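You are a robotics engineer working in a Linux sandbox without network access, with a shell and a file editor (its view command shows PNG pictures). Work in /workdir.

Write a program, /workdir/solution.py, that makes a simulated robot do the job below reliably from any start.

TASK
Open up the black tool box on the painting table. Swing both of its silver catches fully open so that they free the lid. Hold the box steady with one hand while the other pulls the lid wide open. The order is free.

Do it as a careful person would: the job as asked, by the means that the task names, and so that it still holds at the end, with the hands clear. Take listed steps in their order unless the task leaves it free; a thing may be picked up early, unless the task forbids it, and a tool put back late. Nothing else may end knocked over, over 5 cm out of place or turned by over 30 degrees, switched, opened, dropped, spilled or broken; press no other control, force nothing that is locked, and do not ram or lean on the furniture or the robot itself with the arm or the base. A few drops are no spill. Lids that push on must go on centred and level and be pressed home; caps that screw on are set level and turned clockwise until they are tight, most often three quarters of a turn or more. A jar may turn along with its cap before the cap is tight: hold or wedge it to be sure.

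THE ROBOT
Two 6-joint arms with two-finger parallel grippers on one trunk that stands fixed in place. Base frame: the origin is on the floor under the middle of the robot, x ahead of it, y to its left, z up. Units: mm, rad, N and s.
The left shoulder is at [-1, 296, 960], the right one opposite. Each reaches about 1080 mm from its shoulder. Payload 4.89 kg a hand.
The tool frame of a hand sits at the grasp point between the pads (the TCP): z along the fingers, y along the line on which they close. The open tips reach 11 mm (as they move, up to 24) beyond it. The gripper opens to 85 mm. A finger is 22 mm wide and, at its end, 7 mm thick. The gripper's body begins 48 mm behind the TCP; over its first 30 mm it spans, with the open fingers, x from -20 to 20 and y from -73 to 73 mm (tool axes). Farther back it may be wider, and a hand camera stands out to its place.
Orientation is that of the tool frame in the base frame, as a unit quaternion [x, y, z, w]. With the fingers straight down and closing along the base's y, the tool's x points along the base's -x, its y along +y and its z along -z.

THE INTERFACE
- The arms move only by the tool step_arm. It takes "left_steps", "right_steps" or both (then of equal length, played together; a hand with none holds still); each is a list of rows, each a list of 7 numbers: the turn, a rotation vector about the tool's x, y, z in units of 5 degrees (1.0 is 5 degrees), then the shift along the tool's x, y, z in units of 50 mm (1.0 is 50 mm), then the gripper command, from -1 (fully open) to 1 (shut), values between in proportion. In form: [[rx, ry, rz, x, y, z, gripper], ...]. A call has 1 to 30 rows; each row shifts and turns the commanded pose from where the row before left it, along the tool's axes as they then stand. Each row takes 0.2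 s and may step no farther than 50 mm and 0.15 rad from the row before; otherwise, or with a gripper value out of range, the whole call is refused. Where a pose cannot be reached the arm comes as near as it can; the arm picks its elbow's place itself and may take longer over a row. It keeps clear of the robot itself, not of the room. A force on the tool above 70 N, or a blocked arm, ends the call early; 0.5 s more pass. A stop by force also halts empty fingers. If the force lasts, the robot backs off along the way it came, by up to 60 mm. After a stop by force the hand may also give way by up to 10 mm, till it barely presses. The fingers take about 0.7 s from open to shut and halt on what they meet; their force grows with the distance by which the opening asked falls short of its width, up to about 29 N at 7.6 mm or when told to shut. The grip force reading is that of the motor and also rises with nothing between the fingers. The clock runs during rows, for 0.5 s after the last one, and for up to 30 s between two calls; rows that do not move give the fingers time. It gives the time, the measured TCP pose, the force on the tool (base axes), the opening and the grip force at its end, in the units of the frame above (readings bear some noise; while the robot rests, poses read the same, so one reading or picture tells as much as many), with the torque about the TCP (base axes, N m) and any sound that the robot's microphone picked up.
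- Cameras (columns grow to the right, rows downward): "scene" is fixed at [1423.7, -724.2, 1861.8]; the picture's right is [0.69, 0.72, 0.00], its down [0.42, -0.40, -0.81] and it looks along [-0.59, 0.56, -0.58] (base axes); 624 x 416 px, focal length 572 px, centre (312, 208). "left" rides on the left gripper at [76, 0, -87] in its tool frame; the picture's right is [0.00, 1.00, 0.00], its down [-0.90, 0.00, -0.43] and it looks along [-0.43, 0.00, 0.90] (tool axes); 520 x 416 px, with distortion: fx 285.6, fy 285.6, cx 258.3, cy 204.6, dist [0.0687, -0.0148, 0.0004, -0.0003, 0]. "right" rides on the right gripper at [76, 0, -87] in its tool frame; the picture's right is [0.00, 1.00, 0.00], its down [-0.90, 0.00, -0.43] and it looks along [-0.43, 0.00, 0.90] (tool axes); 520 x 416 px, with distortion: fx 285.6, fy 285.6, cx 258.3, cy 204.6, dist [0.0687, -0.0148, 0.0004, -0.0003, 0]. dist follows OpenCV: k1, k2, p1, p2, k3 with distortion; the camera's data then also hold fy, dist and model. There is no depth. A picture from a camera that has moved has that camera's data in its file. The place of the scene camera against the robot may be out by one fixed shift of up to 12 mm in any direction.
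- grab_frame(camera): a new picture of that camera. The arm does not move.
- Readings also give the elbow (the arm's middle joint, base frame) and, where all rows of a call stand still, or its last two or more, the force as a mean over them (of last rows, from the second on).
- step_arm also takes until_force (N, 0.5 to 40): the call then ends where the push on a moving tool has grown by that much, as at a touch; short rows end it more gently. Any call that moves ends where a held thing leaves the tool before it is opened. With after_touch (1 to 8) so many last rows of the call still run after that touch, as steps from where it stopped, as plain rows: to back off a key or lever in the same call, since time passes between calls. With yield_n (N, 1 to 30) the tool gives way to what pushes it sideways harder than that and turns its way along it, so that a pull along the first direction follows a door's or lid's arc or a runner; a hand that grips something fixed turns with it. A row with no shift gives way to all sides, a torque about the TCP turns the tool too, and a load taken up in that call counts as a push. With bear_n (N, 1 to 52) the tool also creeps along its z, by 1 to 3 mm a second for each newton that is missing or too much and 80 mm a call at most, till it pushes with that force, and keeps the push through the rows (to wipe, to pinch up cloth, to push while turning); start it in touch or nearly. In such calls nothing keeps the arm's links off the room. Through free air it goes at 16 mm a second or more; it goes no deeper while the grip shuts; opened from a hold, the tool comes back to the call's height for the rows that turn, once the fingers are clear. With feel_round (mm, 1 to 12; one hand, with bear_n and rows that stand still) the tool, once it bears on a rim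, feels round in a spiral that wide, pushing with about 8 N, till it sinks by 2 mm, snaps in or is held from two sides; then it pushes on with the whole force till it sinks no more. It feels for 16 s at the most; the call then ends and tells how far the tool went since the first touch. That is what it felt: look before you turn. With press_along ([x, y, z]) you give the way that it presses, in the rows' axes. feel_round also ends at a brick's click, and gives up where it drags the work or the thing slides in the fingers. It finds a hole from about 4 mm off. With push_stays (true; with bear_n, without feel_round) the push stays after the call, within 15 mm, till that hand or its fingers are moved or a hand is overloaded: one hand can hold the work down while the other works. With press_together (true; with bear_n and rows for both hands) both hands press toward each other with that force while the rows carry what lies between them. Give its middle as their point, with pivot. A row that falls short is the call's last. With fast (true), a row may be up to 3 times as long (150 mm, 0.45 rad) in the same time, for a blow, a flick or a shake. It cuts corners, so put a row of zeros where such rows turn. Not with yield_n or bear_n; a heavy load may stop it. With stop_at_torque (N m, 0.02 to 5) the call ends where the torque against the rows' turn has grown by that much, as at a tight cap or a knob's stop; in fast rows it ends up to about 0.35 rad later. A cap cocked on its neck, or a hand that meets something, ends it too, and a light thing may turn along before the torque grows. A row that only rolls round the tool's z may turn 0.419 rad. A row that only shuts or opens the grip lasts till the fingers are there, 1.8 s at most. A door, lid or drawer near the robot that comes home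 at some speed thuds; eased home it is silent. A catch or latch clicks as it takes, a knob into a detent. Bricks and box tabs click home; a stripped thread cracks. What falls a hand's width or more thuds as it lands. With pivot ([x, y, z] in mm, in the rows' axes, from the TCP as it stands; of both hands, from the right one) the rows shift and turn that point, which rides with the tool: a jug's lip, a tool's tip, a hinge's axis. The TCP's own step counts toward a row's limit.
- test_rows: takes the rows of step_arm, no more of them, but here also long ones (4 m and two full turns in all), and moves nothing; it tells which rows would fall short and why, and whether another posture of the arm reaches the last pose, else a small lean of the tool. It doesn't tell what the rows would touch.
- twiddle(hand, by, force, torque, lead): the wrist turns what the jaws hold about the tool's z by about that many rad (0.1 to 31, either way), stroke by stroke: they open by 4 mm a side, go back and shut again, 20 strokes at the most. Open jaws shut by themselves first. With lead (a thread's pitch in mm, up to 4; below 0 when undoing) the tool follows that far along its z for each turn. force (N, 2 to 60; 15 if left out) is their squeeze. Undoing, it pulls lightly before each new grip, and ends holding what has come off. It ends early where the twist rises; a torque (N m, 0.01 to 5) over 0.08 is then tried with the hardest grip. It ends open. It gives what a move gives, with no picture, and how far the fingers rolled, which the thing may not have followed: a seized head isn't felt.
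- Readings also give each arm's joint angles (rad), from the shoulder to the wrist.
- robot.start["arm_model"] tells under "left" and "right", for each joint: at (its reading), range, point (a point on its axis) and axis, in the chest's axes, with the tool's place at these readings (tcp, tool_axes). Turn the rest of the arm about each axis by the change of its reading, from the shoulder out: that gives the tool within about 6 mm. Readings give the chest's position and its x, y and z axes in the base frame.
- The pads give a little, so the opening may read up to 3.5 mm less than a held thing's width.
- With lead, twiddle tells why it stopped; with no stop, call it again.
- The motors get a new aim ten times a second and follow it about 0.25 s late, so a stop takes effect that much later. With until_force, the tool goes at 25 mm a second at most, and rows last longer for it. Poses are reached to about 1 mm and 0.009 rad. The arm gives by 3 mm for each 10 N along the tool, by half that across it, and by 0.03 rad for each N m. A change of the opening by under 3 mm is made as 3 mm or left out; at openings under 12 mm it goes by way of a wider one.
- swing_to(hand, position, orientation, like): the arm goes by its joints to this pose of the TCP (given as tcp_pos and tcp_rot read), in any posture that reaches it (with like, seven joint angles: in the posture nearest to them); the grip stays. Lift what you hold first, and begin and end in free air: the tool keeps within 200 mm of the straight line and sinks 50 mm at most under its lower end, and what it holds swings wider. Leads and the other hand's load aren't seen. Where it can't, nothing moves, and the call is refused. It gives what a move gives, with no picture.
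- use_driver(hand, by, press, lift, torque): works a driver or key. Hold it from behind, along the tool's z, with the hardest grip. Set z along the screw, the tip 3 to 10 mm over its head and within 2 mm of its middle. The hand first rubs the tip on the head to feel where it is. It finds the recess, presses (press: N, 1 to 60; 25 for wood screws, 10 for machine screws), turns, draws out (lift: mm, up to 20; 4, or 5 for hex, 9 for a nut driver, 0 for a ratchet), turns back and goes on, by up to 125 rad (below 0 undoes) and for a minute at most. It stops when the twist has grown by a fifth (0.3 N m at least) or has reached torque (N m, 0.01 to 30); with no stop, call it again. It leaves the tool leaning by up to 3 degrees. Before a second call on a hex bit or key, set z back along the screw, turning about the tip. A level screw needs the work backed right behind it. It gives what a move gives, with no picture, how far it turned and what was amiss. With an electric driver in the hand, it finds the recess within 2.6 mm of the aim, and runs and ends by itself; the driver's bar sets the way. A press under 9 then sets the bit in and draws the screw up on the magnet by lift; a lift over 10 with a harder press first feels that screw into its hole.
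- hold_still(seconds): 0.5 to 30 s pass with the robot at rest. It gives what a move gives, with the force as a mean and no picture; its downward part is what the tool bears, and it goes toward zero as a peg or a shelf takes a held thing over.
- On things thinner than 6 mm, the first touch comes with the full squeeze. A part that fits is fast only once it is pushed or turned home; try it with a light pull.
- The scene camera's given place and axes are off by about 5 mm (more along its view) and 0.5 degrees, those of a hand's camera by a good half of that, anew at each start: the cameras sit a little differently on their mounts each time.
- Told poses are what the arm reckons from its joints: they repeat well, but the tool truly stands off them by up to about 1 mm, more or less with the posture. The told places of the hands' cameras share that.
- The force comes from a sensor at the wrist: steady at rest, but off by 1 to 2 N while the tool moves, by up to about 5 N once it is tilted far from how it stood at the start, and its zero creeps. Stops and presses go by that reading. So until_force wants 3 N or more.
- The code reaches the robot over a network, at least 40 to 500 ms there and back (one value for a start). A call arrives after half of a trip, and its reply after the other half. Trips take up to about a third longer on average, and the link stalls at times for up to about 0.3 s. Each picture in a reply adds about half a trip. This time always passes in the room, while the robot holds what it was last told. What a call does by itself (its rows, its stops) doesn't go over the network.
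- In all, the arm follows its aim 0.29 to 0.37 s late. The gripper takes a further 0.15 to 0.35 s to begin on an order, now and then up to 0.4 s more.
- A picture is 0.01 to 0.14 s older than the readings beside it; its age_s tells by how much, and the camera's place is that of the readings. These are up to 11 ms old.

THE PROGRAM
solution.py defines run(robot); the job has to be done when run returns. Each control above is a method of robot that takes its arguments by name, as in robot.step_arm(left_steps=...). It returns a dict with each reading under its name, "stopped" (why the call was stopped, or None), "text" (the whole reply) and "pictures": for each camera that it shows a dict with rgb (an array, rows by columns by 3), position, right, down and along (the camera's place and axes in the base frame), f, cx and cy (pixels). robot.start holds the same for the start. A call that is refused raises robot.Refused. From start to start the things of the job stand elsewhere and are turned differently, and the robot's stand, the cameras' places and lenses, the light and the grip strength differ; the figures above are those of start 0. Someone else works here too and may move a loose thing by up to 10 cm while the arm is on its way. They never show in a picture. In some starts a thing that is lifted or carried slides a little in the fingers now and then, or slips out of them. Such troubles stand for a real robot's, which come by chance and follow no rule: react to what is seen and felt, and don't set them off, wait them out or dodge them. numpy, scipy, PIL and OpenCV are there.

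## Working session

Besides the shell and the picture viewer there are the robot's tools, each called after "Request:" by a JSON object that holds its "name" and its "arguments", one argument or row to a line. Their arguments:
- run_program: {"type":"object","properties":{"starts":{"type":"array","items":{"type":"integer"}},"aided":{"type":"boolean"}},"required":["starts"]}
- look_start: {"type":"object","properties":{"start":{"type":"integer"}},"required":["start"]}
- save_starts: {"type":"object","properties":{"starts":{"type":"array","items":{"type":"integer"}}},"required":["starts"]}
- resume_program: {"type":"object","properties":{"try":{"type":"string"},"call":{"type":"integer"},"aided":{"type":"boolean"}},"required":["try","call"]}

Start 0 reads:
time_s: 0.0
left_tcp_pos: [370.3, 116.0, 1389.5]
left_tcp_rot: [0.0, 1.0, 0.0, -0.001]
left_contact_force: [0.0, 0.0, 0.0]
left_wrist_torque: [0.0, 0.0, 0.0]
left_grip_width: 85.0
left_grasp_force: 0.1
left_joint angles: [0.463, 0.021, 0.0, 0.867, 0.888, 1.571, 0.463]
left_elbow: [65.1, 409.9, 1385.0]
right_tcp_pos: [344.3, -177.7, 1414.3]
right_tcp_rot: [0.0, 1.0, 0.001, 0.0]
right_contact_force: [0.0, 0.0, 0.0]
right_wrist_torque: [0.0, 0.0, 0.0]
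right_grip_width: 85.0
right_grasp_force: 0.1
right_joint angles: [0.337, -0.079, 0.0, 0.88, 0.803, 1.571, 0.337]
right_elbow: [26.0, -423.9, 1383.9]
chest position: [-0.1, -0.0, 960.1]
chest axes: [[1.0, 0.0, 0.0], [0.0, 1.0, 0.0], [0.0, 0.0, 1.0]]
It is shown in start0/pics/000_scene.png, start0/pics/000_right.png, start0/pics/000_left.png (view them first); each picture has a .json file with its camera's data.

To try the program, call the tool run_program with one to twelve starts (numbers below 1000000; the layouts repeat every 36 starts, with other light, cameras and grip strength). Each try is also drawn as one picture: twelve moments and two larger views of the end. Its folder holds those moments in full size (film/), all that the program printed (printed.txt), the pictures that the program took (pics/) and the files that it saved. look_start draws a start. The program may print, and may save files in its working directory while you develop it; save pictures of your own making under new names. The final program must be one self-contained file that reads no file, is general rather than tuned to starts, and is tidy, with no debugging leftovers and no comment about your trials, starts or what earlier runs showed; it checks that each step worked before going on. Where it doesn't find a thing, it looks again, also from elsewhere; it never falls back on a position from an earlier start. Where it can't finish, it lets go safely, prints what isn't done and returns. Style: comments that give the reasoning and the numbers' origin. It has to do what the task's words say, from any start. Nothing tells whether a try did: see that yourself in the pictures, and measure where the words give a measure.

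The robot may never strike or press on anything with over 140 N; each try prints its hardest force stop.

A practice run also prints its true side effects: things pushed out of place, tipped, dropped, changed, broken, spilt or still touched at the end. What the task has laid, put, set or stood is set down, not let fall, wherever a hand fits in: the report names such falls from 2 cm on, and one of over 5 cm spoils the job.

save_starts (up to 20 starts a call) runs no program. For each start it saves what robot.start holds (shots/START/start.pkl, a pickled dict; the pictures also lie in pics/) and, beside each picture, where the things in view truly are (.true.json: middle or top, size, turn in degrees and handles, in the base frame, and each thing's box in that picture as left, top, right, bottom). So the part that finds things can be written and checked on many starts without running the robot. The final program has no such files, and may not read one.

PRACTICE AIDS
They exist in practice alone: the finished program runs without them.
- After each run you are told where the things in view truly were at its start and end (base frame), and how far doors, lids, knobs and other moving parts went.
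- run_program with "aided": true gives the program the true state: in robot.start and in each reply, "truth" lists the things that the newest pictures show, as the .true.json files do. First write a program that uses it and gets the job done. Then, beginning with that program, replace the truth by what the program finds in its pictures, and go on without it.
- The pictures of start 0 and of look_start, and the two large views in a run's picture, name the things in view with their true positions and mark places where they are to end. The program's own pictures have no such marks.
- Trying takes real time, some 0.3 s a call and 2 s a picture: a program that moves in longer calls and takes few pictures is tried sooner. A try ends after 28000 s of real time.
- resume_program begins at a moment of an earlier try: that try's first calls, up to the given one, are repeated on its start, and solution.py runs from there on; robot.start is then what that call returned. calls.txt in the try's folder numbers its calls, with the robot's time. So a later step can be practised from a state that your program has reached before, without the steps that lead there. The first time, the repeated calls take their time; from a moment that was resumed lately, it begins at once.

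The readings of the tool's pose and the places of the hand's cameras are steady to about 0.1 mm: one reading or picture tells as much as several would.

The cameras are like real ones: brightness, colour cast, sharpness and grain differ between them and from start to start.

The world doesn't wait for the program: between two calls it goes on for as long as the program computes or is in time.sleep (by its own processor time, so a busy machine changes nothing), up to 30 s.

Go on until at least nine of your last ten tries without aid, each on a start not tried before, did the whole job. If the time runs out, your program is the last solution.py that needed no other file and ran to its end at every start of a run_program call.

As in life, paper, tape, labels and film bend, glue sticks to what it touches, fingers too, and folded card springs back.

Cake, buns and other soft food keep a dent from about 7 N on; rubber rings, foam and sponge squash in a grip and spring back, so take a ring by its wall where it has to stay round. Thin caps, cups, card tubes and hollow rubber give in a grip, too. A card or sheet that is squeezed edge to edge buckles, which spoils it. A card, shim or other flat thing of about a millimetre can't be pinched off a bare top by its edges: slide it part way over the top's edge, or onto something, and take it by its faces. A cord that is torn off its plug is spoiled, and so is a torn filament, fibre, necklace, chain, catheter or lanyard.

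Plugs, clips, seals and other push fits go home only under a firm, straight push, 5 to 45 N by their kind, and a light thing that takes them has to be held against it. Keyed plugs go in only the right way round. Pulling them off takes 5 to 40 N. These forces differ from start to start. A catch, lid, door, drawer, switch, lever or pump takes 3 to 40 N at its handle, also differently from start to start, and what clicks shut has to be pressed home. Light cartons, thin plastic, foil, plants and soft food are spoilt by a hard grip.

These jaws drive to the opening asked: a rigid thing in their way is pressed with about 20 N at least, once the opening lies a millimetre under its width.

```bash
cd /workdir; ls -laR . | head -50; cat start0/pics/*.json
```

```text
.:
total 16
drwxr-xr-x  4 agent agent 4096 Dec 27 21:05 .
drwxr-xr-x 22 root  root  4096 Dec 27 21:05 ..
drwxr-xr-x  2 agent agent 4096 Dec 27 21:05 pics
drwxr-xr-x  3 agent agent 4096 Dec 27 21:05 start0

./pics:
total 8
drwxr-xr-x 2 agent agent 4096 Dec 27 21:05 .
drwxr-xr-x 4 agent agent 4096 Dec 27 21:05 ..

./start0:
total 12
drwxr-xr-x 3 agent agent 4096 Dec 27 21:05 .
drwxr-xr-x 4 agent agent 4096 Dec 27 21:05 ..
drwxr-xr-x 2 agent agent 4096 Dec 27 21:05 pics

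./start0/pics:
total 972
drwxr-xr-x 2 agent agent   4096 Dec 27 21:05 .
drwxr-xr-x 3 agent agent   4096 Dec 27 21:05 ..
-rw-r--r-- 1 agent agent    269 Jan  1  1970 000_left.json
-rw-r--r-- 1 agent agent 279277 Jan  1  1970 000_left.png
-rw-r--r-- 1 agent agent    273 Jan  1  1970 000_right.json
-rw-r--r-- 1 agent agent 294111 Jan  1  1970 000_right.png
-rw-r--r-- 1 agent agent    195 Jan  1  1970 000_scene.json
-rw-r--r-- 1 agent agent 395258 Jan  1  1970 000_scene.png
{"position": [294.9, 115.9, 1477.1], "right": [-0.0015, 1.0, 0.0015], "down": [0.9033, 0.0008, 0.429], "along": [0.429, 0.002, -0.9033], "f": 285.6, "cx": 258.3, "cy": 204.6, "fy": 285.6, "dist": [0.0687, -0.0148, 0.0004, -0.0003, 0], "model": "radial", "age_s": 0.047}{"position": [266.5, -177.5, 1500.4], "right": [-0.0018, 1.0, 0.0018], "down": [0.9024, 0.0009, 0.4309], "along": [0.4309, 0.0024, -0.9024], "f": 285.6, "cx": 258.3, "cy": 204.6, "fy": 285.6, "dist": [0.0687, -0.0148, 0.0004, -0.0003, 0], "model": "radial", "age_s": 0.044}{"position": [1423.7, -724.2, 1861.8], "right": [0.6889, 0.7249, 0.0], "down": [0.4221, -0.4012, -0.813], "along": [-0.5893, 0.5601, -0.5823], "f": 571.5, "cx": 312.0, "cy": 208.0, "age_s": 0.04}
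```

View /workdir/start0/pics/000_scene.png

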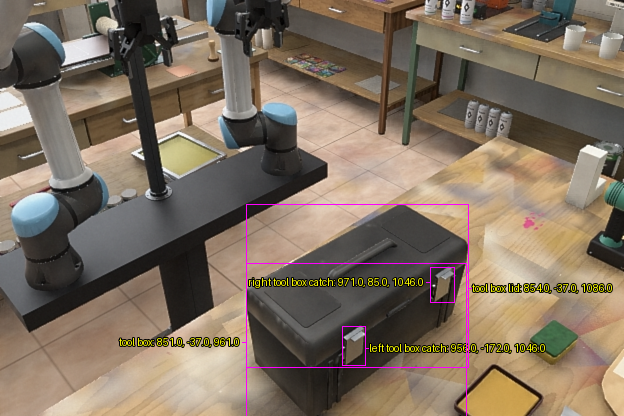

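View /workdir/start0/pics/000_right.png

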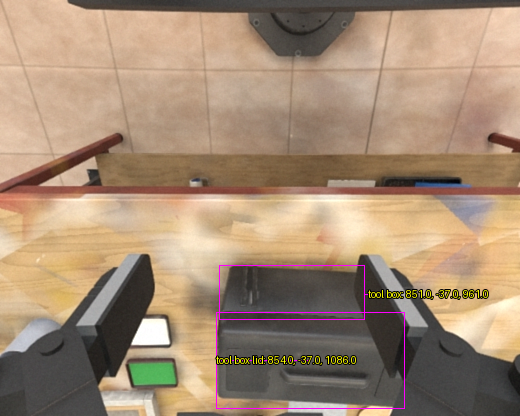

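View /workdir/start0/pics/000_left.png

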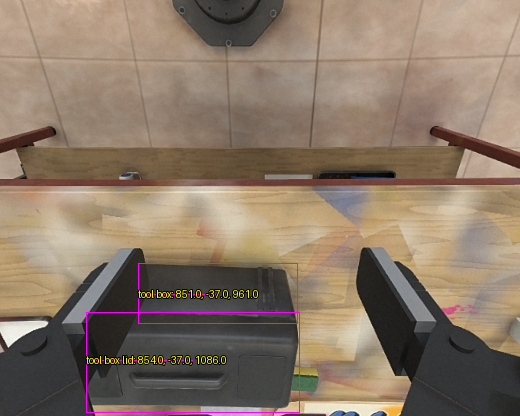

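Request:
{"name": "save_starts", "arguments": {
  "starts": [0,1,2,3,4,5,6,7,8,9,10,11,12,13,14,15,16,17,18,19]
}}

```text
shots/0: start.pkl, pics/000_scene.true.json, pics/000_right.true.json, pics/000_left.true.json
shots/1: start.pkl, pics/000_scene.true.json, pics/000_right.true.json, pics/000_left.true.json
shots/2: start.pkl, pics/000_scene.true.json, pics/000_right.true.json, pics/000_left.true.json
shots/3: start.pkl, pics/000_scene.true.json, pics/000_right.true.json, pics/000_left.true.json
shots/4: start.pkl, pics/000_scene.true.json, pics/000_right.true.json, pics/000_left.true.json
shots/5: start.pkl, pics/000_scene.true.json, pics/000_right.true.json, pics/000_left.true.json
shots/6: start.pkl, pics/000_scene.true.json, pics/000_right.true.json, pics/000_left.true.json
shots/7: start.pkl, pics/000_scene.true.json, pics/000_right.true.json, pics/000_left.true.json
shots/8: start.pkl, pics/000_scene.true.json, pics/000_right.true.json, pics/000_left.true.json
shots/9: start.pkl, pics/000_scene.true.json, pics/000_right.true.json, pics/000_left.true.json
shots/10: start.pkl, pics/000_scene.true.json, pics/000_right.true.json, pics/000_left.true.json
shots/11: start.pkl, pics/000_scene.true.json, pics/000_right.true.json, pics/000_left.true.json
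shots/12: start.pkl, pics/000_scene.true.json, pics/000_right.true.json, pics/000_left.true.json
shots/13: start.pkl, pics/000_scene.true.json, pics/000_right.true.json, pics/000_left.true.json
shots/14: start.pkl, pics/000_scene.true.json, pics/000_right.true.json, pics/000_left.true.json
shots/15: start.pkl, pics/000_scene.true.json, pics/000_right.true.json, pics/000_left.true.json
shots/16: start.pkl, pics/000_scene.true.json, pics/000_right.true.json, pics/000_left.true.json
shots/17: start.pkl, pics/000_scene.true.json, pics/000_right.true.json, pics/000_left.true.json
shots/18: start.pkl, pics/000_scene.true.json, pics/000_right.true.json, pics/000_left.true.json
shots/19: start.pkl, pics/000_scene.true.json, pics/000_right.true.json, pics/000_left.true.json
```

Request:
{"name": "look_start", "arguments": {
  "start": 1
}}

```text
time_s: 0.0
left_tcp_pos: [382.2, 67.6, 1361.3]
left_tcp_rot: [0.0, 1.0, 0.0, 0.001]
left_contact_force: [0.0, 0.0, 0.0]
left_wrist_torque: [0.0, 0.0, 0.0]
left_grip_width: 85.1
left_grasp_force: 0.0
left_joint angles: [0.546, 0.079, 0.0, 0.897, 0.977, 1.573, 0.546]
left_elbow: [84.8, 396.9, 1384.1]
right_tcp_pos: [322.8, -215.4, 1361.3]
right_tcp_rot: [0.0, 1.0, 0.0, 0.0]
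right_contact_force: [0.0, 0.0, 0.0]
right_wrist_torque: [0.0, 0.0, 0.0]
right_grip_width: 85.1
right_grasp_force: 0.1
right_joint angles: [0.248, -0.262, 0.0, 1.197, 0.934, 1.571, 0.248]
right_elbow: [-48.9, -439.9, 1370.0]
chest position: [-0.0, -0.1, 960.0]
chest axes: [[1.0, -0.0002, 0.0], [0.0002, 1.0, 0.0], [0.0, 0.0, 1.0]]
pictures: runs/002_start1/pics/000_scene.png, runs/002_start1/pics/000_right.png, runs/002_start1/pics/000_left.png
```

Request:
{"name": "save_starts", "arguments": {
  "starts": [20,21,22,23,24,25,26,27,28,29,30,31,32,33,34,35]
}}

```text
shots/20: start.pkl, pics/000_scene.true.json, pics/000_right.true.json, pics/000_left.true.json
shots/21: start.pkl, pics/000_scene.true.json, pics/000_right.true.json, pics/000_left.true.json
shots/22: start.pkl, pics/000_scene.true.json, pics/000_right.true.json, pics/000_left.true.json
shots/23: start.pkl, pics/000_scene.true.json, pics/000_right.true.json, pics/000_left.true.json
shots/24: start.pkl, pics/000_scene.true.json, pics/000_right.true.json, pics/000_left.true.json
shots/25: start.pkl, pics/000_scene.true.json, pics/000_right.true.json, pics/000_left.true.json
shots/26: start.pkl, pics/000_scene.true.json, pics/000_right.true.json, pics/000_left.true.json
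shots/27: start.pkl, pics/000_scene.true.json, pics/000_right.true.json, pics/000_left.true.json
shots/28: start.pkl, pics/000_scene.true.json, pics/000_right.true.json, pics/000_left.true.json
shots/29: start.pkl, pics/000_scene.true.json, pics/000_right.true.json, pics/000_left.true.json
shots/30: start.pkl, pics/000_scene.true.json, pics/000_right.true.json, pics/000_left.true.json
shots/31: start.pkl, pics/000_scene.true.json, pics/000_right.true.json, pics/000_left.true.json
shots/32: start.pkl, pics/000_scene.true.json, pics/000_right.true.json, pics/000_left.true.json
shots/33: start.pkl, pics/000_scene.true.json, pics/000_right.true.json, pics/000_left.true.json
shots/34: start.pkl, pics/000_scene.true.json, pics/000_right.true.json, pics/000_left.true.json
shots/35: start.pkl, pics/000_scene.true.json, pics/000_right.true.json, pics/000_left.true.json
```

```bash
cd /workdir; cat shots/0/pics/000_scene.true.json; echo; cat shots/1/pics/000_scene.true.json; echo; python3 -c "
import pickle
d=pickle.load(open('shots/0/start.pkl','rb'))
for k,v in d.items():
    if k=='pictures':
        for c,p in v.items():
            print(c,{a:(b.shape if a=='rgb' else b) for a,b in p.items()})
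    else: print(k,repr(v))
"; nproc; free -g; python3 -c "import cv2,scipy,numpy;print(cv2.__version__,scipy.__version__,numpy.__version__)"; pip list 2>/dev/null
```

```text
{"time_s": 0.0, "things": [{"name": "left tool box catch", "centre": [956.0, -172.0, 1046.0], "handles": [[963.0, -172.0, 1071.0]], "moves": "turns", "axis": [0.06, 1.0, 0.0], "pivot": [948.0, -172.0, 1008.0], "now": 0.0, "shut_open": [0.0, 70.0], "box": [342, 326, 365, 365]}, {"name": "right tool box catch", "centre": [971.0, 85.0, 1046.0], "handles": [[978.0, 85.0, 1071.0]], "moves": "turns", "axis": [0.06, 1.0, 0.0], "pivot": [963.0, 86.0, 1008.0], "now": 0.0, "shut_open": [0.0, 70.0], "box": [430, 267, 454, 302]}, {"name": "tool box", "centre": [851.0, -37.0, 961.0], "size": [460.0, 208.0, 163.0], "yaw": 87.0, "tilt": 0, "foot_top_z": [880.0, 1043.0], "box": [246, 263, 466, 416]}, {"name": "tool box lid", "centre": [854.0, -37.0, 1086.0], "handles": [[958.0, -43.0, 1050.0]], "moves": "turns", "axis": [-0.06, -1.0, 0.0], "pivot": [745.0, -31.0, 1044.0], "now": -0.0, "shut_open": [0.0, 105.0], "box": [246, 204, 468, 367]}]}
{"time_s": 0.0, "things": [{"name": "left tool box catch", "centre": [951.0, -313.0, 1046.0], "handles": [[958.0, -314.0, 1071.0]], "moves": "turns", "axis": [0.09, 1.0, 0.0], "pivot": [944.0, -312.0, 1008.0], "now": 0.0, "shut_open": [0.0, 70.0], "box": [241, 334, 272, 366]}, {"name": "right tool box catch", "centre": [973.0, -56.0, 1046.0], "handles": [[981.0, -57.0, 1071.0]], "moves": "turns", "axis": [0.09, 1.0, 0.0], "pivot": [966.0, -56.0, 1008.0], "now": 0.0, "shut_open": [0.0, 70.0], "box": [382, 305, 412, 337]}, {"name": "tool box", "centre": [850.0, -175.0, 961.0], "size": [460.0, 208.0, 163.0], "yaw": 85.0, "tilt": 0, "foot_top_z": [880.0, 1043.0], "box": [196, 306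, 444, 399]}, {"name": "tool box lid", "centre": [853.0, -175.0, 1086.0], "handles": [[957.0, -184.0, 1050.0]], "moves": "turns", "axis": [-0.09, -1.0, 0.0], "pivot": [744.0, -166.0, 1044.0], "now": -0.0, "shut_open": [0.0, 105.0], "box": [192, 219, 448, 356]}]}
stopped None
text 'time_s: 0.0\nleft_tcp_pos: [370.3, 116.0, 1389.5]\nleft_tcp_rot: [0.0, 1.0, 0.0, -0.001]\nleft_contact_force: [0.0, 0.0, 0.0]\nleft_wrist_torque: [0.0, 0.0, 0.0]\nleft_grip_width: 85.0\nleft_grasp_force: 0.1\nleft_joint angles: [0.463, 0.021, 0.0, 0.867, 0.888, 1.571, 0.463]\nleft_elbow: [65.1, 409.9, 1385.0]\nright_tcp_pos: [344.3, -177.7, 1414.3]\nright_tcp_rot: [0.0, 1.0, 0.001, 0.0]\nright_contact_force: [0.0, 0.0, 0.0]\nright_wrist_torque: [0.0, 0.0, 0.0]\nright_grip_width: 85.0\nright_grasp_force: 0.1\nright_joint angles: [0.337, -0.079, 0.0, 0.88, 0.803, 1.571, 0.337]\nright_elbow: [26.0, -423.9, 1383.9]\nchest position: [-0.1, -0.0, 960.1]\nchest axes: [[1.0, 0.0, 0.0], [0.0, 1.0, 0.0], [0.0, 0.0, 1.0]]'
time_s 0.0
left_tcp_pos [370.3, 116.0, 1389.5]
left_tcp_rot [0.0, 1.0, 0.0, -0.001]
left_contact_force [0.0, 0.0, 0.0]
left_wrist_torque [0.0, 0.0, 0.0]
left_grip_width 85.0
left_grasp_force 0.1
left_joint angles [0.463, 0.021, 0.0, 0.867, 0.888, 1.571, 0.463]
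left_elbow [65.1, 409.9, 1385.0]
right_tcp_pos [344.3, -177.7, 1414.3]
right_tcp_rot [0.0, 1.0, 0.001, 0.0]
right_contact_force [0.0, 0.0, 0.0]
right_wrist_torque [0.0, 0.0, 0.0]
right_grip_width 85.0
right_grasp_force 0.1
right_joint angles [0.337, -0.079, 0.0, 0.88, 0.803, 1.571, 0.337]
right_elbow [26.0, -423.9, 1383.9]
chest position [-0.1, -0.0, 960.1]
chest axes [[1.0, 0.0, 0.0], [0.0, 1.0, 0.0], [0.0, 0.0, 1.0]]
scene {'position': array([1423.7, -724.2, 1861.8]), 'right': array([0.6889, 0.7249, 0.    ]), 'down': array([ 0.4221, -0.4012, -0.813 ]), 'along': array([-0.5893,  0.5601, -0.5823]), 'f': 571.5, 'cx': 312.0, 'cy': 208.0, 'age_s': 0.04, 'rgb': (416, 624, 3)}
right {'position': array([ 266.5, -177.5, 1500.4]), 'right': array([-0.0018,  1.    ,  0.0018]), 'down': array([9.024e-01, 9.000e-04, 4.309e-01]), 'along': array([ 0.4309,  0.0024, -0.9024]), 'f': 285.6, 'cx': 258.3, 'cy': 204.6, 'fy': 285.6, 'dist': array([ 0.0687, -0.0148,  0.0004, -0.0003,  0.    ]), 'model': 'radial', 'age_s': 0.044, 'rgb': (416, 520, 3)}
left {'position': array([ 294.9,  115.9, 1477.1]), 'right': array([-0.0015,  1.    ,  0.0015]), 'down': array([9.033e-01, 8.000e-04, 4.290e-01]), 'along': array([ 0.429 ,  0.002 , -0.9033]), 'f': 285.6, 'cx': 258.3, 'cy': 204.6, 'fy': 285.6, 'dist': array([ 0.0687, -0.0148,  0.0004, -0.0003,  0.    ]), 'model': 'radial', 'age_s': 0.047, 'rgb': (416, 520, 3)}
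arm_model {'left': {'at': [0.46164, 0.02182, 0.0, 0.8683, 0.88785, 1.57062, 0.46181], 'range': [[-2.96706, 2.96706], [-1.65806, 1.95477], [0.0, 0.0], [0.03491, 2.86234], [-1.15192, 4.76475], [-2.96706, 2.96706], [-3.05433, 3.05433]], 'point': [[60.0, 420.0, 0.0], [-1.5, 296.4, 0.0], [-1.5, 296.4, 0.0], [65.2, 409.6, 424.9], [337.9, 273.9, 671.6], [281.3, 160.2, 671.6], [370.6, 115.7, 571.4]], 'axis': [[0.0, 0.0, -1.0], [0.4455, 0.8953, 0.0], [0.0, 0.0, 0.0], [0.4455, 0.8953, 0.0], [-0.4455, -0.8953, 0.0], [0.8953, -0.4455, -0.0022], [0.0021, -0.0008, 1.0]], 'slides': [False, False, False, False, False, False, False], 'tcp': [370.3, 115.8, 429.3], 'tool_axes': [[-1.0, 0.0, 0.0021], [0.0, 1.0, 0.0008], [-0.0021, 0.0008, -1.0]]}, 'right': {'at': [0.33772, -0.07837, 0.0, 0.88, 0.80215, 1.56992, 0.33737], 'range': [[-2.96706, 2.96706], [-1.65806, 1.95477], [0.0, 0.0], [0.03491, 2.86234], [-1.15192, 4.76475], [-2.96706, 2.96706], [-3.05433, 3.05433]], 'point': [[60.0, -420.0, 0.0], [14.3, -289.8, 0.0], [14.3, -289.8, 0.0], [26.3, -424.4, 423.7], [292.0, -331.1, 696.4], [249.9, -211.3, 696.4], [344.3, -178.1, 596.4]], 'axis': [[0.0, 0.0, 1.0], [-0.3313, 0.9435, 0.0], [0.0, 0.0, 0.0], [-0.3313, 0.9435, 0.0], [0.3313, -0.9435, 0.0], [-0.9435, -0.3313, -0.0006], [0.0003, 0.001, -1.0]], 'slides': [False, False, False, False, False, False, False], 'tcp': [344.3, -177.9, 454.4], 'tool_axes': [[-1.0, -0.0002, -0.0003], [-0.0002, 1.0, 0.001], [0.0003, 0.001, -1.0]]}}
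2
               total        used        free      shared  buff/cache   available
Mem:               3           0           3           0           0           3
Swap:              0           0           0
4.12.0 1.16.1 2.3.5
```

```bash
cd /workdir; cat > summ.py <<'E'
import json,pickle,numpy as np,cv2
for s in range(36):
    T={}
    for c in ['scene','left','right']:
        for t in json.load(open(f'shots/{s}/pics/000_{c}.true.json'))['things']: T[t['name']]=t
    d=pickle.load(open(f'shots/{s}/start.pkl','rb'))
    b=T['tool box'];l=T['tool box lid']
    print(s,b['centre'],b['size'],b['yaw'],b['foot_top_z'],'piv',l['pivot'],l['shut_open'],[ (T[k]['pivot'],T[k]['shut_open'],T[k]['now']) for k in T if 'catch' in k], 'cam',d['pictures']['scene']['position'],round(d['pictures']['scene']['f']),d['chest position'], [k for k in T if 'tool box' not in k])
for c in ['scene','left','right']:
  for g in range(3):
    ims=[pickle.load(open(f'shots/{s}/start.pkl','rb'))['pictures'][c]['rgb'] for s in range(12*g,12*g+12)]
    ims=[cv2.putText(np.ascontiguousarray(im),str(12*g+i),(5,25),0,1,(255,0,0),2) for i,im in enumerate(ims)]
    m=np.vstack([np.hstack(ims[3*r:3*r+3]) for r in range(4)])
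    cv2.imwrite(f'pics/m_{c}_{g}.png',m[...,::-1])
E
python3 summ.py
```

```text
0 [851.0, -37.0, 961.0] [460.0, 208.0, 163.0] 87.0 [880.0, 1043.0] piv [745.0, -31.0, 1044.0] [0.0, 105.0] [([948.0, -172.0, 1008.0], [0.0, 70.0], 0.0), ([963.0, 86.0, 1008.0], [0.0, 70.0], 0.0)] cam [1423.7 -724.2 1861.8] 572 [-0.1, -0.0, 960.1] []
1 [850.0, -175.0, 961.0] [460.0, 208.0, 163.0] 85.0 [880.0, 1043.0] piv [744.0, -166.0, 1044.0] [0.0, 105.0] [([944.0, -312.0, 1008.0], [0.0, 70.0], 0.0), ([966.0, -56.0, 1008.0], [0.0, 70.0], 0.0)] cam [1356.1 -340.7 1657.2] 407 [-0.0, -0.1, 960.0] []
2 [796.0, -21.0, 961.0] [460.0, 208.0, 163.0] 132.0 [880.0, 1043.0] piv [718.0, -93.0, 1044.0] [0.0, 105.0] [([960.0, -45.0, 1008.0], [0.0, 70.0], 0.0), ([786.0, 145.0, 1008.0], [0.0, 70.0], 0.0)] cam [1289.3  322.9 1715.6] 455 [0.1, 0.0, 960.0] []
3 [856.0, 190.0, 961.0] [460.0, 208.0, 163.0] -62.0 [880.0, 1043.0] piv [950.0, 240.0, 1044.0] [0.0, 105.0] [([703.0, 254.0, 1008.0], [0.0, 70.0], 0.0), ([824.0, 27.0, 1008.0], [0.0, 70.0], 0.0)] cam [ 891.7 -438.9 1803.4] 392 [0.1, -0.1, 959.9] []
4 [764.0, -32.0, 961.0] [460.0, 208.0, 163.0] -179.0 [880.0, 1043.0] piv [766.0, -138.0, 1044.0] [0.0, 105.0] [([891.0, 75.0, 1008.0], [0.0, 70.0], 0.0), ([633.0, 70.0, 1008.0], [0.0, 70.0], 0.0)] cam [ 799.   653.1 1703.5] 560 [0.1, -0.2, 959.9] []
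5 [746.0, 232.0, 961.0] [460.0, 208.0, 163.0] 160.0 [880.0, 1043.0] piv [711.0, 132.0, 1044.0] [0.0, 105.0] [([903.0, 288.0, 1008.0], [0.0, 70.0], 0.0), ([660.0, 374.0, 1008.0], [0.0, 70.0], 0.0)] cam [ 478.3  851.  1707.4] 545 [0.3, -0.1, 960.0] []
6 [758.0, -122.0, 961.0] [460.0, 208.0, 163.0] 100.0 [880.0, 1043.0] piv [654.0, -140.0, 1044.0] [0.0, 105.0] [([883.0, -231.0, 1008.0], [0.0, 70.0], 0.0), ([840.0, 23.0, 1008.0], [0.0, 70.0], 0.0)] cam [1133.7  732.8 1788.9] 572 [0.1, 0.0, 960.0] []
7 [883.0, -6.0, 961.0] [460.0, 208.0, 163.0] -123.0 [880.0, 1043.0] piv [972.0, -64.0, 1044.0] [0.0, 105.0] [([865.0, 159.0, 1008.0], [0.0, 70.0], 0.0), ([725.0, -57.0, 1008.0], [0.0, 70.0], 0.0)] cam [ 607.3  606.2 1822.5] 538 [0.1, -0.0, 960.0] []
8 [784.0, -132.0, 961.0] [460.0, 208.0, 163.0] -126.0 [880.0, 1043.0] piv [870.0, -194.0, 1044.0] [0.0, 105.0] [([774.0, 34.0, 1008.0], [0.0, 70.0], 0.0), ([624.0, -176.0, 1008.0], [0.0, 70.0], 0.0)] cam [ 667.   603.3 1646.1] 572 [-0.2, 0.0, 960.0] []
9 [854.0, 264.0, 961.0] [460.0, 208.0, 163.0] -46.0 [880.0, 1043.0] piv [931.0, 337.0, 1044.0] [0.0, 105.0] [([689.0, 285.0, 1008.0], [0.0, 70.0], 0.0), ([867.0, 98.0, 1008.0], [0.0, 70.0], 0.0)] cam [ 739.8 -388.7 1878.4] 532 [0.1, -0.1, 960.2] []
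10 [731.0, 18.0, 961.0] [460.0, 208.0, 163.0] -52.0 [880.0, 1043.0] piv [815.0, 83.0, 1044.0] [0.0, 105.0] [([569.0, 56.0, 1008.0], [0.0, 70.0], 0.0), ([727.0, -148.0, 1008.0], [0.0, 70.0], 0.0)] cam [ 692.6 -732.3 1615.1] 542 [0.1, -0.1, 960.1] []
11 [836.0, 81.0, 961.0] [460.0, 208.0, 163.0] 17.0 [880.0, 1043.0] piv [806.0, 182.0, 1044.0] [0.0, 105.0] [([743.0, -57.0, 1008.0], [0.0, 70.0], 0.0), ([989.0, 17.0, 1008.0], [0.0, 70.0], 0.0)] cam [1250.4 -518.2 1584.7] 446 [-0.1, 0.0, 959.7] []
12 [717.0, 236.0, 961.0] [460.0, 208.0, 163.0] 92.0 [880.0, 1043.0] piv [611.0, 233.0, 1044.0] [0.0, 105.0] [([826.0, 110.0, 1008.0], [0.0, 70.0], 0.0), ([818.0, 368.0, 1008.0], [0.0, 70.0], 0.0)] cam [1279.4  524.9 1592.2] 473 [0.1, -0.1, 960.0] []
13 [817.0, 18.0, 961.0] [460.0, 208.0, 163.0] 125.0 [880.0, 1043.0] piv [730.0, -43.0, 1044.0] [0.0, 105.0] [([977.0, -27.0, 1008.0], [0.0, 70.0], 0.0), ([829.0, 184.0, 1008.0], [0.0, 70.0], 0.0)] cam [1340.   373.2 1618.6] 504 [0.0, 0.1, 960.0] []
14 [789.0, 67.0, 961.0] [460.0, 208.0, 163.0] 93.0 [880.0, 1043.0] piv [683.0, 60.0, 1044.0] [0.0, 105.0] [([902.0, -55.0, 1008.0], [0.0, 70.0], 0.0), ([886.0, 202.0, 1008.0], [0.0, 70.0], 0.0)] cam [1152.5 -255.7 1743.5] 387 [-0.2, -0.0, 960.1] []
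15 [788.0, -32.0, 961.0] [460.0, 208.0, 163.0] -179.0 [880.0, 1043.0] piv [790.0, -138.0, 1044.0] [0.0, 105.0] [([914.0, 76.0, 1008.0], [0.0, 70.0], 0.0), ([657.0, 70.0, 1008.0], [0.0, 70.0], 0.0)] cam [1182.1  551.5 1622.8] 533 [-0.1, 0.1, 960.1] []
16 [774.0, 47.0, 961.0] [460.0, 208.0, 163.0] -134.0 [880.0, 1043.0] piv [850.0, -27.0, 1044.0] [0.0, 105.0] [([788.0, 212.0, 1008.0], [0.0, 70.0], 0.0), ([609.0, 27.0, 1008.0], [0.0, 70.0], 0.0)] cam [ 354.1  671.3 1738.2] 572 [0.0, 0.0, 960.1] []
17 [785.0, -76.0, 961.0] [460.0, 208.0, 163.0] 167.0 [880.0, 1043.0] piv [762.0, -180.0, 1044.0] [0.0, 105.0] [([934.0, -2.0, 1008.0], [0.0, 70.0], 0.0), ([682.0, 54.0, 1008.0], [0.0, 70.0], 0.0)] cam [ 709.8  498.7 1859.6] 555 [-0.1, 0.1, 960.0] []
18 [777.0, -113.0, 961.0] [460.0, 208.0, 163.0] 40.0 [880.0, 1043.0] piv [708.0, -32.0, 1044.0] [0.0, 105.0] [([747.0, -276.0, 1008.0], [0.0, 70.0], 0.0), ([943.0, -109.0, 1008.0], [0.0, 70.0], 0.0)] cam [1171.4 -609.2 1701.3] 378 [0.2, -0.1, 959.9] []
19 [889.0, 166.0, 961.0] [460.0, 208.0, 163.0] 66.0 [880.0, 1043.0] piv [792.0, 209.0, 1044.0] [0.0, 105.0] [([932.0, 5.0, 1008.0], [0.0, 70.0], 0.0), ([1038.0, 240.0, 1008.0], [0.0, 70.0], 0.0)] cam [1254.8 -348.2 1672.2] 388 [0.1, 0.0, 960.0] []
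20 [752.0, -54.0, 961.0] [460.0, 208.0, 163.0] 111.0 [880.0, 1043.0] piv [653.0, -93.0, 1044.0] [0.0, 105.0] [([897.0, -136.0, 1008.0], [0.0, 70.0], 0.0), ([803.0, 104.0, 1008.0], [0.0, 70.0], 0.0)] cam [1042.1  831.  1873.1] 572 [0.1, -0.1, 960.0] []
21 [768.0, 103.0, 961.0] [460.0, 208.0, 163.0] -54.0 [880.0, 1043.0] piv [854.0, 165.0, 1044.0] [0.0, 105.0] [([607.0, 145.0, 1008.0], [0.0, 70.0], 0.0), ([759.0, -63.0, 1008.0], [0.0, 70.0], 0.0)] cam [ 495.8 -632.9 1618.9] 540 [0.0, -0.0, 960.0] []
22 [768.0, 274.0, 961.0] [460.0, 208.0, 163.0] -155.0 [880.0, 1043.0] piv [813.0, 178.0, 1044.0] [0.0, 105.0] [([840.0, 424.0, 1008.0], [0.0, 70.0], 0.0), ([607.0, 314.0, 1008.0], [0.0, 70.0], 0.0)] cam [ 787.8 1042.8 2054.5] 572 [-0.1, -0.1, 959.9] []
23 [665.0, -236.0, 961.0] [460.0, 208.0, 163.0] -90.0 [880.0, 1043.0] piv [771.0, -236.0, 1044.0] [0.0, 105.0] [([560.0, -107.0, 1008.0], [0.0, 70.0], 0.0), ([560.0, -365.0, 1008.0], [0.0, 70.0], 0.0)] cam [ 196.2 -771.4 1640.6] 572 [0.0, -0.0, 959.9] []
24 [848.0, -42.0, 961.0] [460.0, 208.0, 163.0] -43.0 [880.0, 1043.0] piv [920.0, 36.0, 1044.0] [0.0, 105.0] [([682.0, -32.0, 1008.0], [0.0, 70.0], 0.0), ([871.0, -207.0, 1008.0], [0.0, 70.0], 0.0)] cam [ 973.9 -571.7 1819.4] 360 [-0.1, 0.0, 960.1] []
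25 [775.0, 338.0, 961.0] [460.0, 208.0, 163.0] -10.0 [880.0, 1043.0] piv [793.0, 442.0, 1044.0] [0.0, 105.0] [([630.0, 256.0, 1008.0], [0.0, 70.0], 0.0), ([884.0, 213.0, 1008.0], [0.0, 70.0], 0.0)] cam [ 809.5 -814.6 1858. ] 572 [0.0, -0.0, 959.9] []
26 [844.0, -78.0, 961.0] [460.0, 208.0, 163.0] 7.0 [880.0, 1043.0] piv [830.0, 27.0, 1044.0] [0.0, 105.0] [([730.0, -199.0, 1008.0], [0.0, 70.0], 0.0), ([985.0, -165.0, 1008.0], [0.0, 70.0], 0.0)] cam [ 281.7 -547.4 1772.2] 572 [-0.0, -0.0, 960.0] []
27 [843.0, 97.0, 961.0] [460.0, 208.0, 163.0] 4.0 [880.0, 1043.0] piv [835.0, 203.0, 1044.0] [0.0, 105.0] [([723.0, -18.0, 1008.0], [0.0, 70.0], 0.0), ([979.0, 2.0, 1008.0], [0.0, 70.0], 0.0)] cam [ 410.7 -635.8 1624.6] 572 [0.1, 0.0, 960.1] []
28 [827.0, -168.0, 961.0] [460.0, 208.0, 163.0] -85.0 [880.0, 1043.0] piv [933.0, -158.0, 1044.0] [0.0, 105.0] [([710.0, -50.0, 1008.0], [0.0, 70.0], 0.0), ([735.0, -306.0, 1008.0], [0.0, 70.0], 0.0)] cam [ 192.6 -658.1 1682.6] 572 [-0.1, -0.0, 960.0] []
29 [804.0, -66.0, 961.0] [460.0, 208.0, 163.0] -100.0 [880.0, 1043.0] piv [908.0, -85.0, 1044.0] [0.0, 105.0] [([723.0, 79.0, 1008.0], [0.0, 70.0], 0.0), ([678.0, -174.0, 1008.0], [0.0, 70.0], 0.0)] cam [ 696.8  671.1 1582.6] 519 [0.2, 0.0, 960.0] []
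30 [792.0, -82.0, 961.0] [460.0, 208.0, 163.0] 25.0 [880.0, 1043.0] piv [748.0, 14.0, 1044.0] [0.0, 105.0] [([719.0, -231.0, 1008.0], [0.0, 70.0], 0.0), ([953.0, -124.0, 1008.0], [0.0, 70.0], 0.0)] cam [1096.6 -683.7 1660.2] 395 [0.0, 0.0, 960.1] []
31 [854.0, -167.0, 961.0] [460.0, 208.0, 163.0] 127.0 [880.0, 1043.0] piv [769.0, -231.0, 1044.0] [0.0, 105.0] [([1015.0, -207.0, 1008.0], [0.0, 70.0], 0.0), ([860.0, -1.0, 1008.0], [0.0, 70.0], 0.0)] cam [ 910.3  581.2 1684.7] 479 [0.1, 0.1, 960.1] []
32 [815.0, 159.0, 961.0] [460.0, 208.0, 163.0] 29.0 [880.0, 1043.0] piv [763.0, 251.0, 1044.0] [0.0, 105.0] [([754.0, 4.0, 1008.0], [0.0, 70.0], 0.0), ([979.0, 130.0, 1008.0], [0.0, 70.0], 0.0)] cam [ 865.1 -772.9 2064.3] 572 [0.0, -0.1, 960.0] []
33 [806.0, -326.0, 961.0] [460.0, 208.0, 163.0] -97.0 [880.0, 1043.0] piv [911.0, -340.0, 1044.0] [0.0, 105.0] [([718.0, -185.0, 1008.0], [0.0, 70.0], 0.0), ([685.0, -440.0, 1008.0], [0.0, 70.0], 0.0)] cam [ 638.5  422.3 1628.3] 572 [0.1, -0.0, 960.2] []
34 [754.0, 203.0, 961.0] [460.0, 208.0, 163.0] 13.0 [880.0, 1043.0] piv [730.0, 306.0, 1044.0] [0.0, 105.0] [([652.0, 71.0, 1008.0], [0.0, 70.0], 0.0), ([903.0, 130.0, 1008.0], [0.0, 70.0], 0.0)] cam [ 795.3 -629.4 2154.5] 572 [0.1, -0.0, 960.0] []
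35 [747.0, 191.0, 961.0] [460.0, 208.0, 163.0] -134.0 [880.0, 1043.0] piv [823.0, 117.0, 1044.0] [0.0, 105.0] [([762.0, 356.0, 1008.0], [0.0, 70.0], 0.0), ([582.0, 172.0, 1008.0], [0.0, 70.0], 0.0)] cam [ 638.5  799.4 1789.4] 515 [-0.1, 0.2, 960.1] []
```

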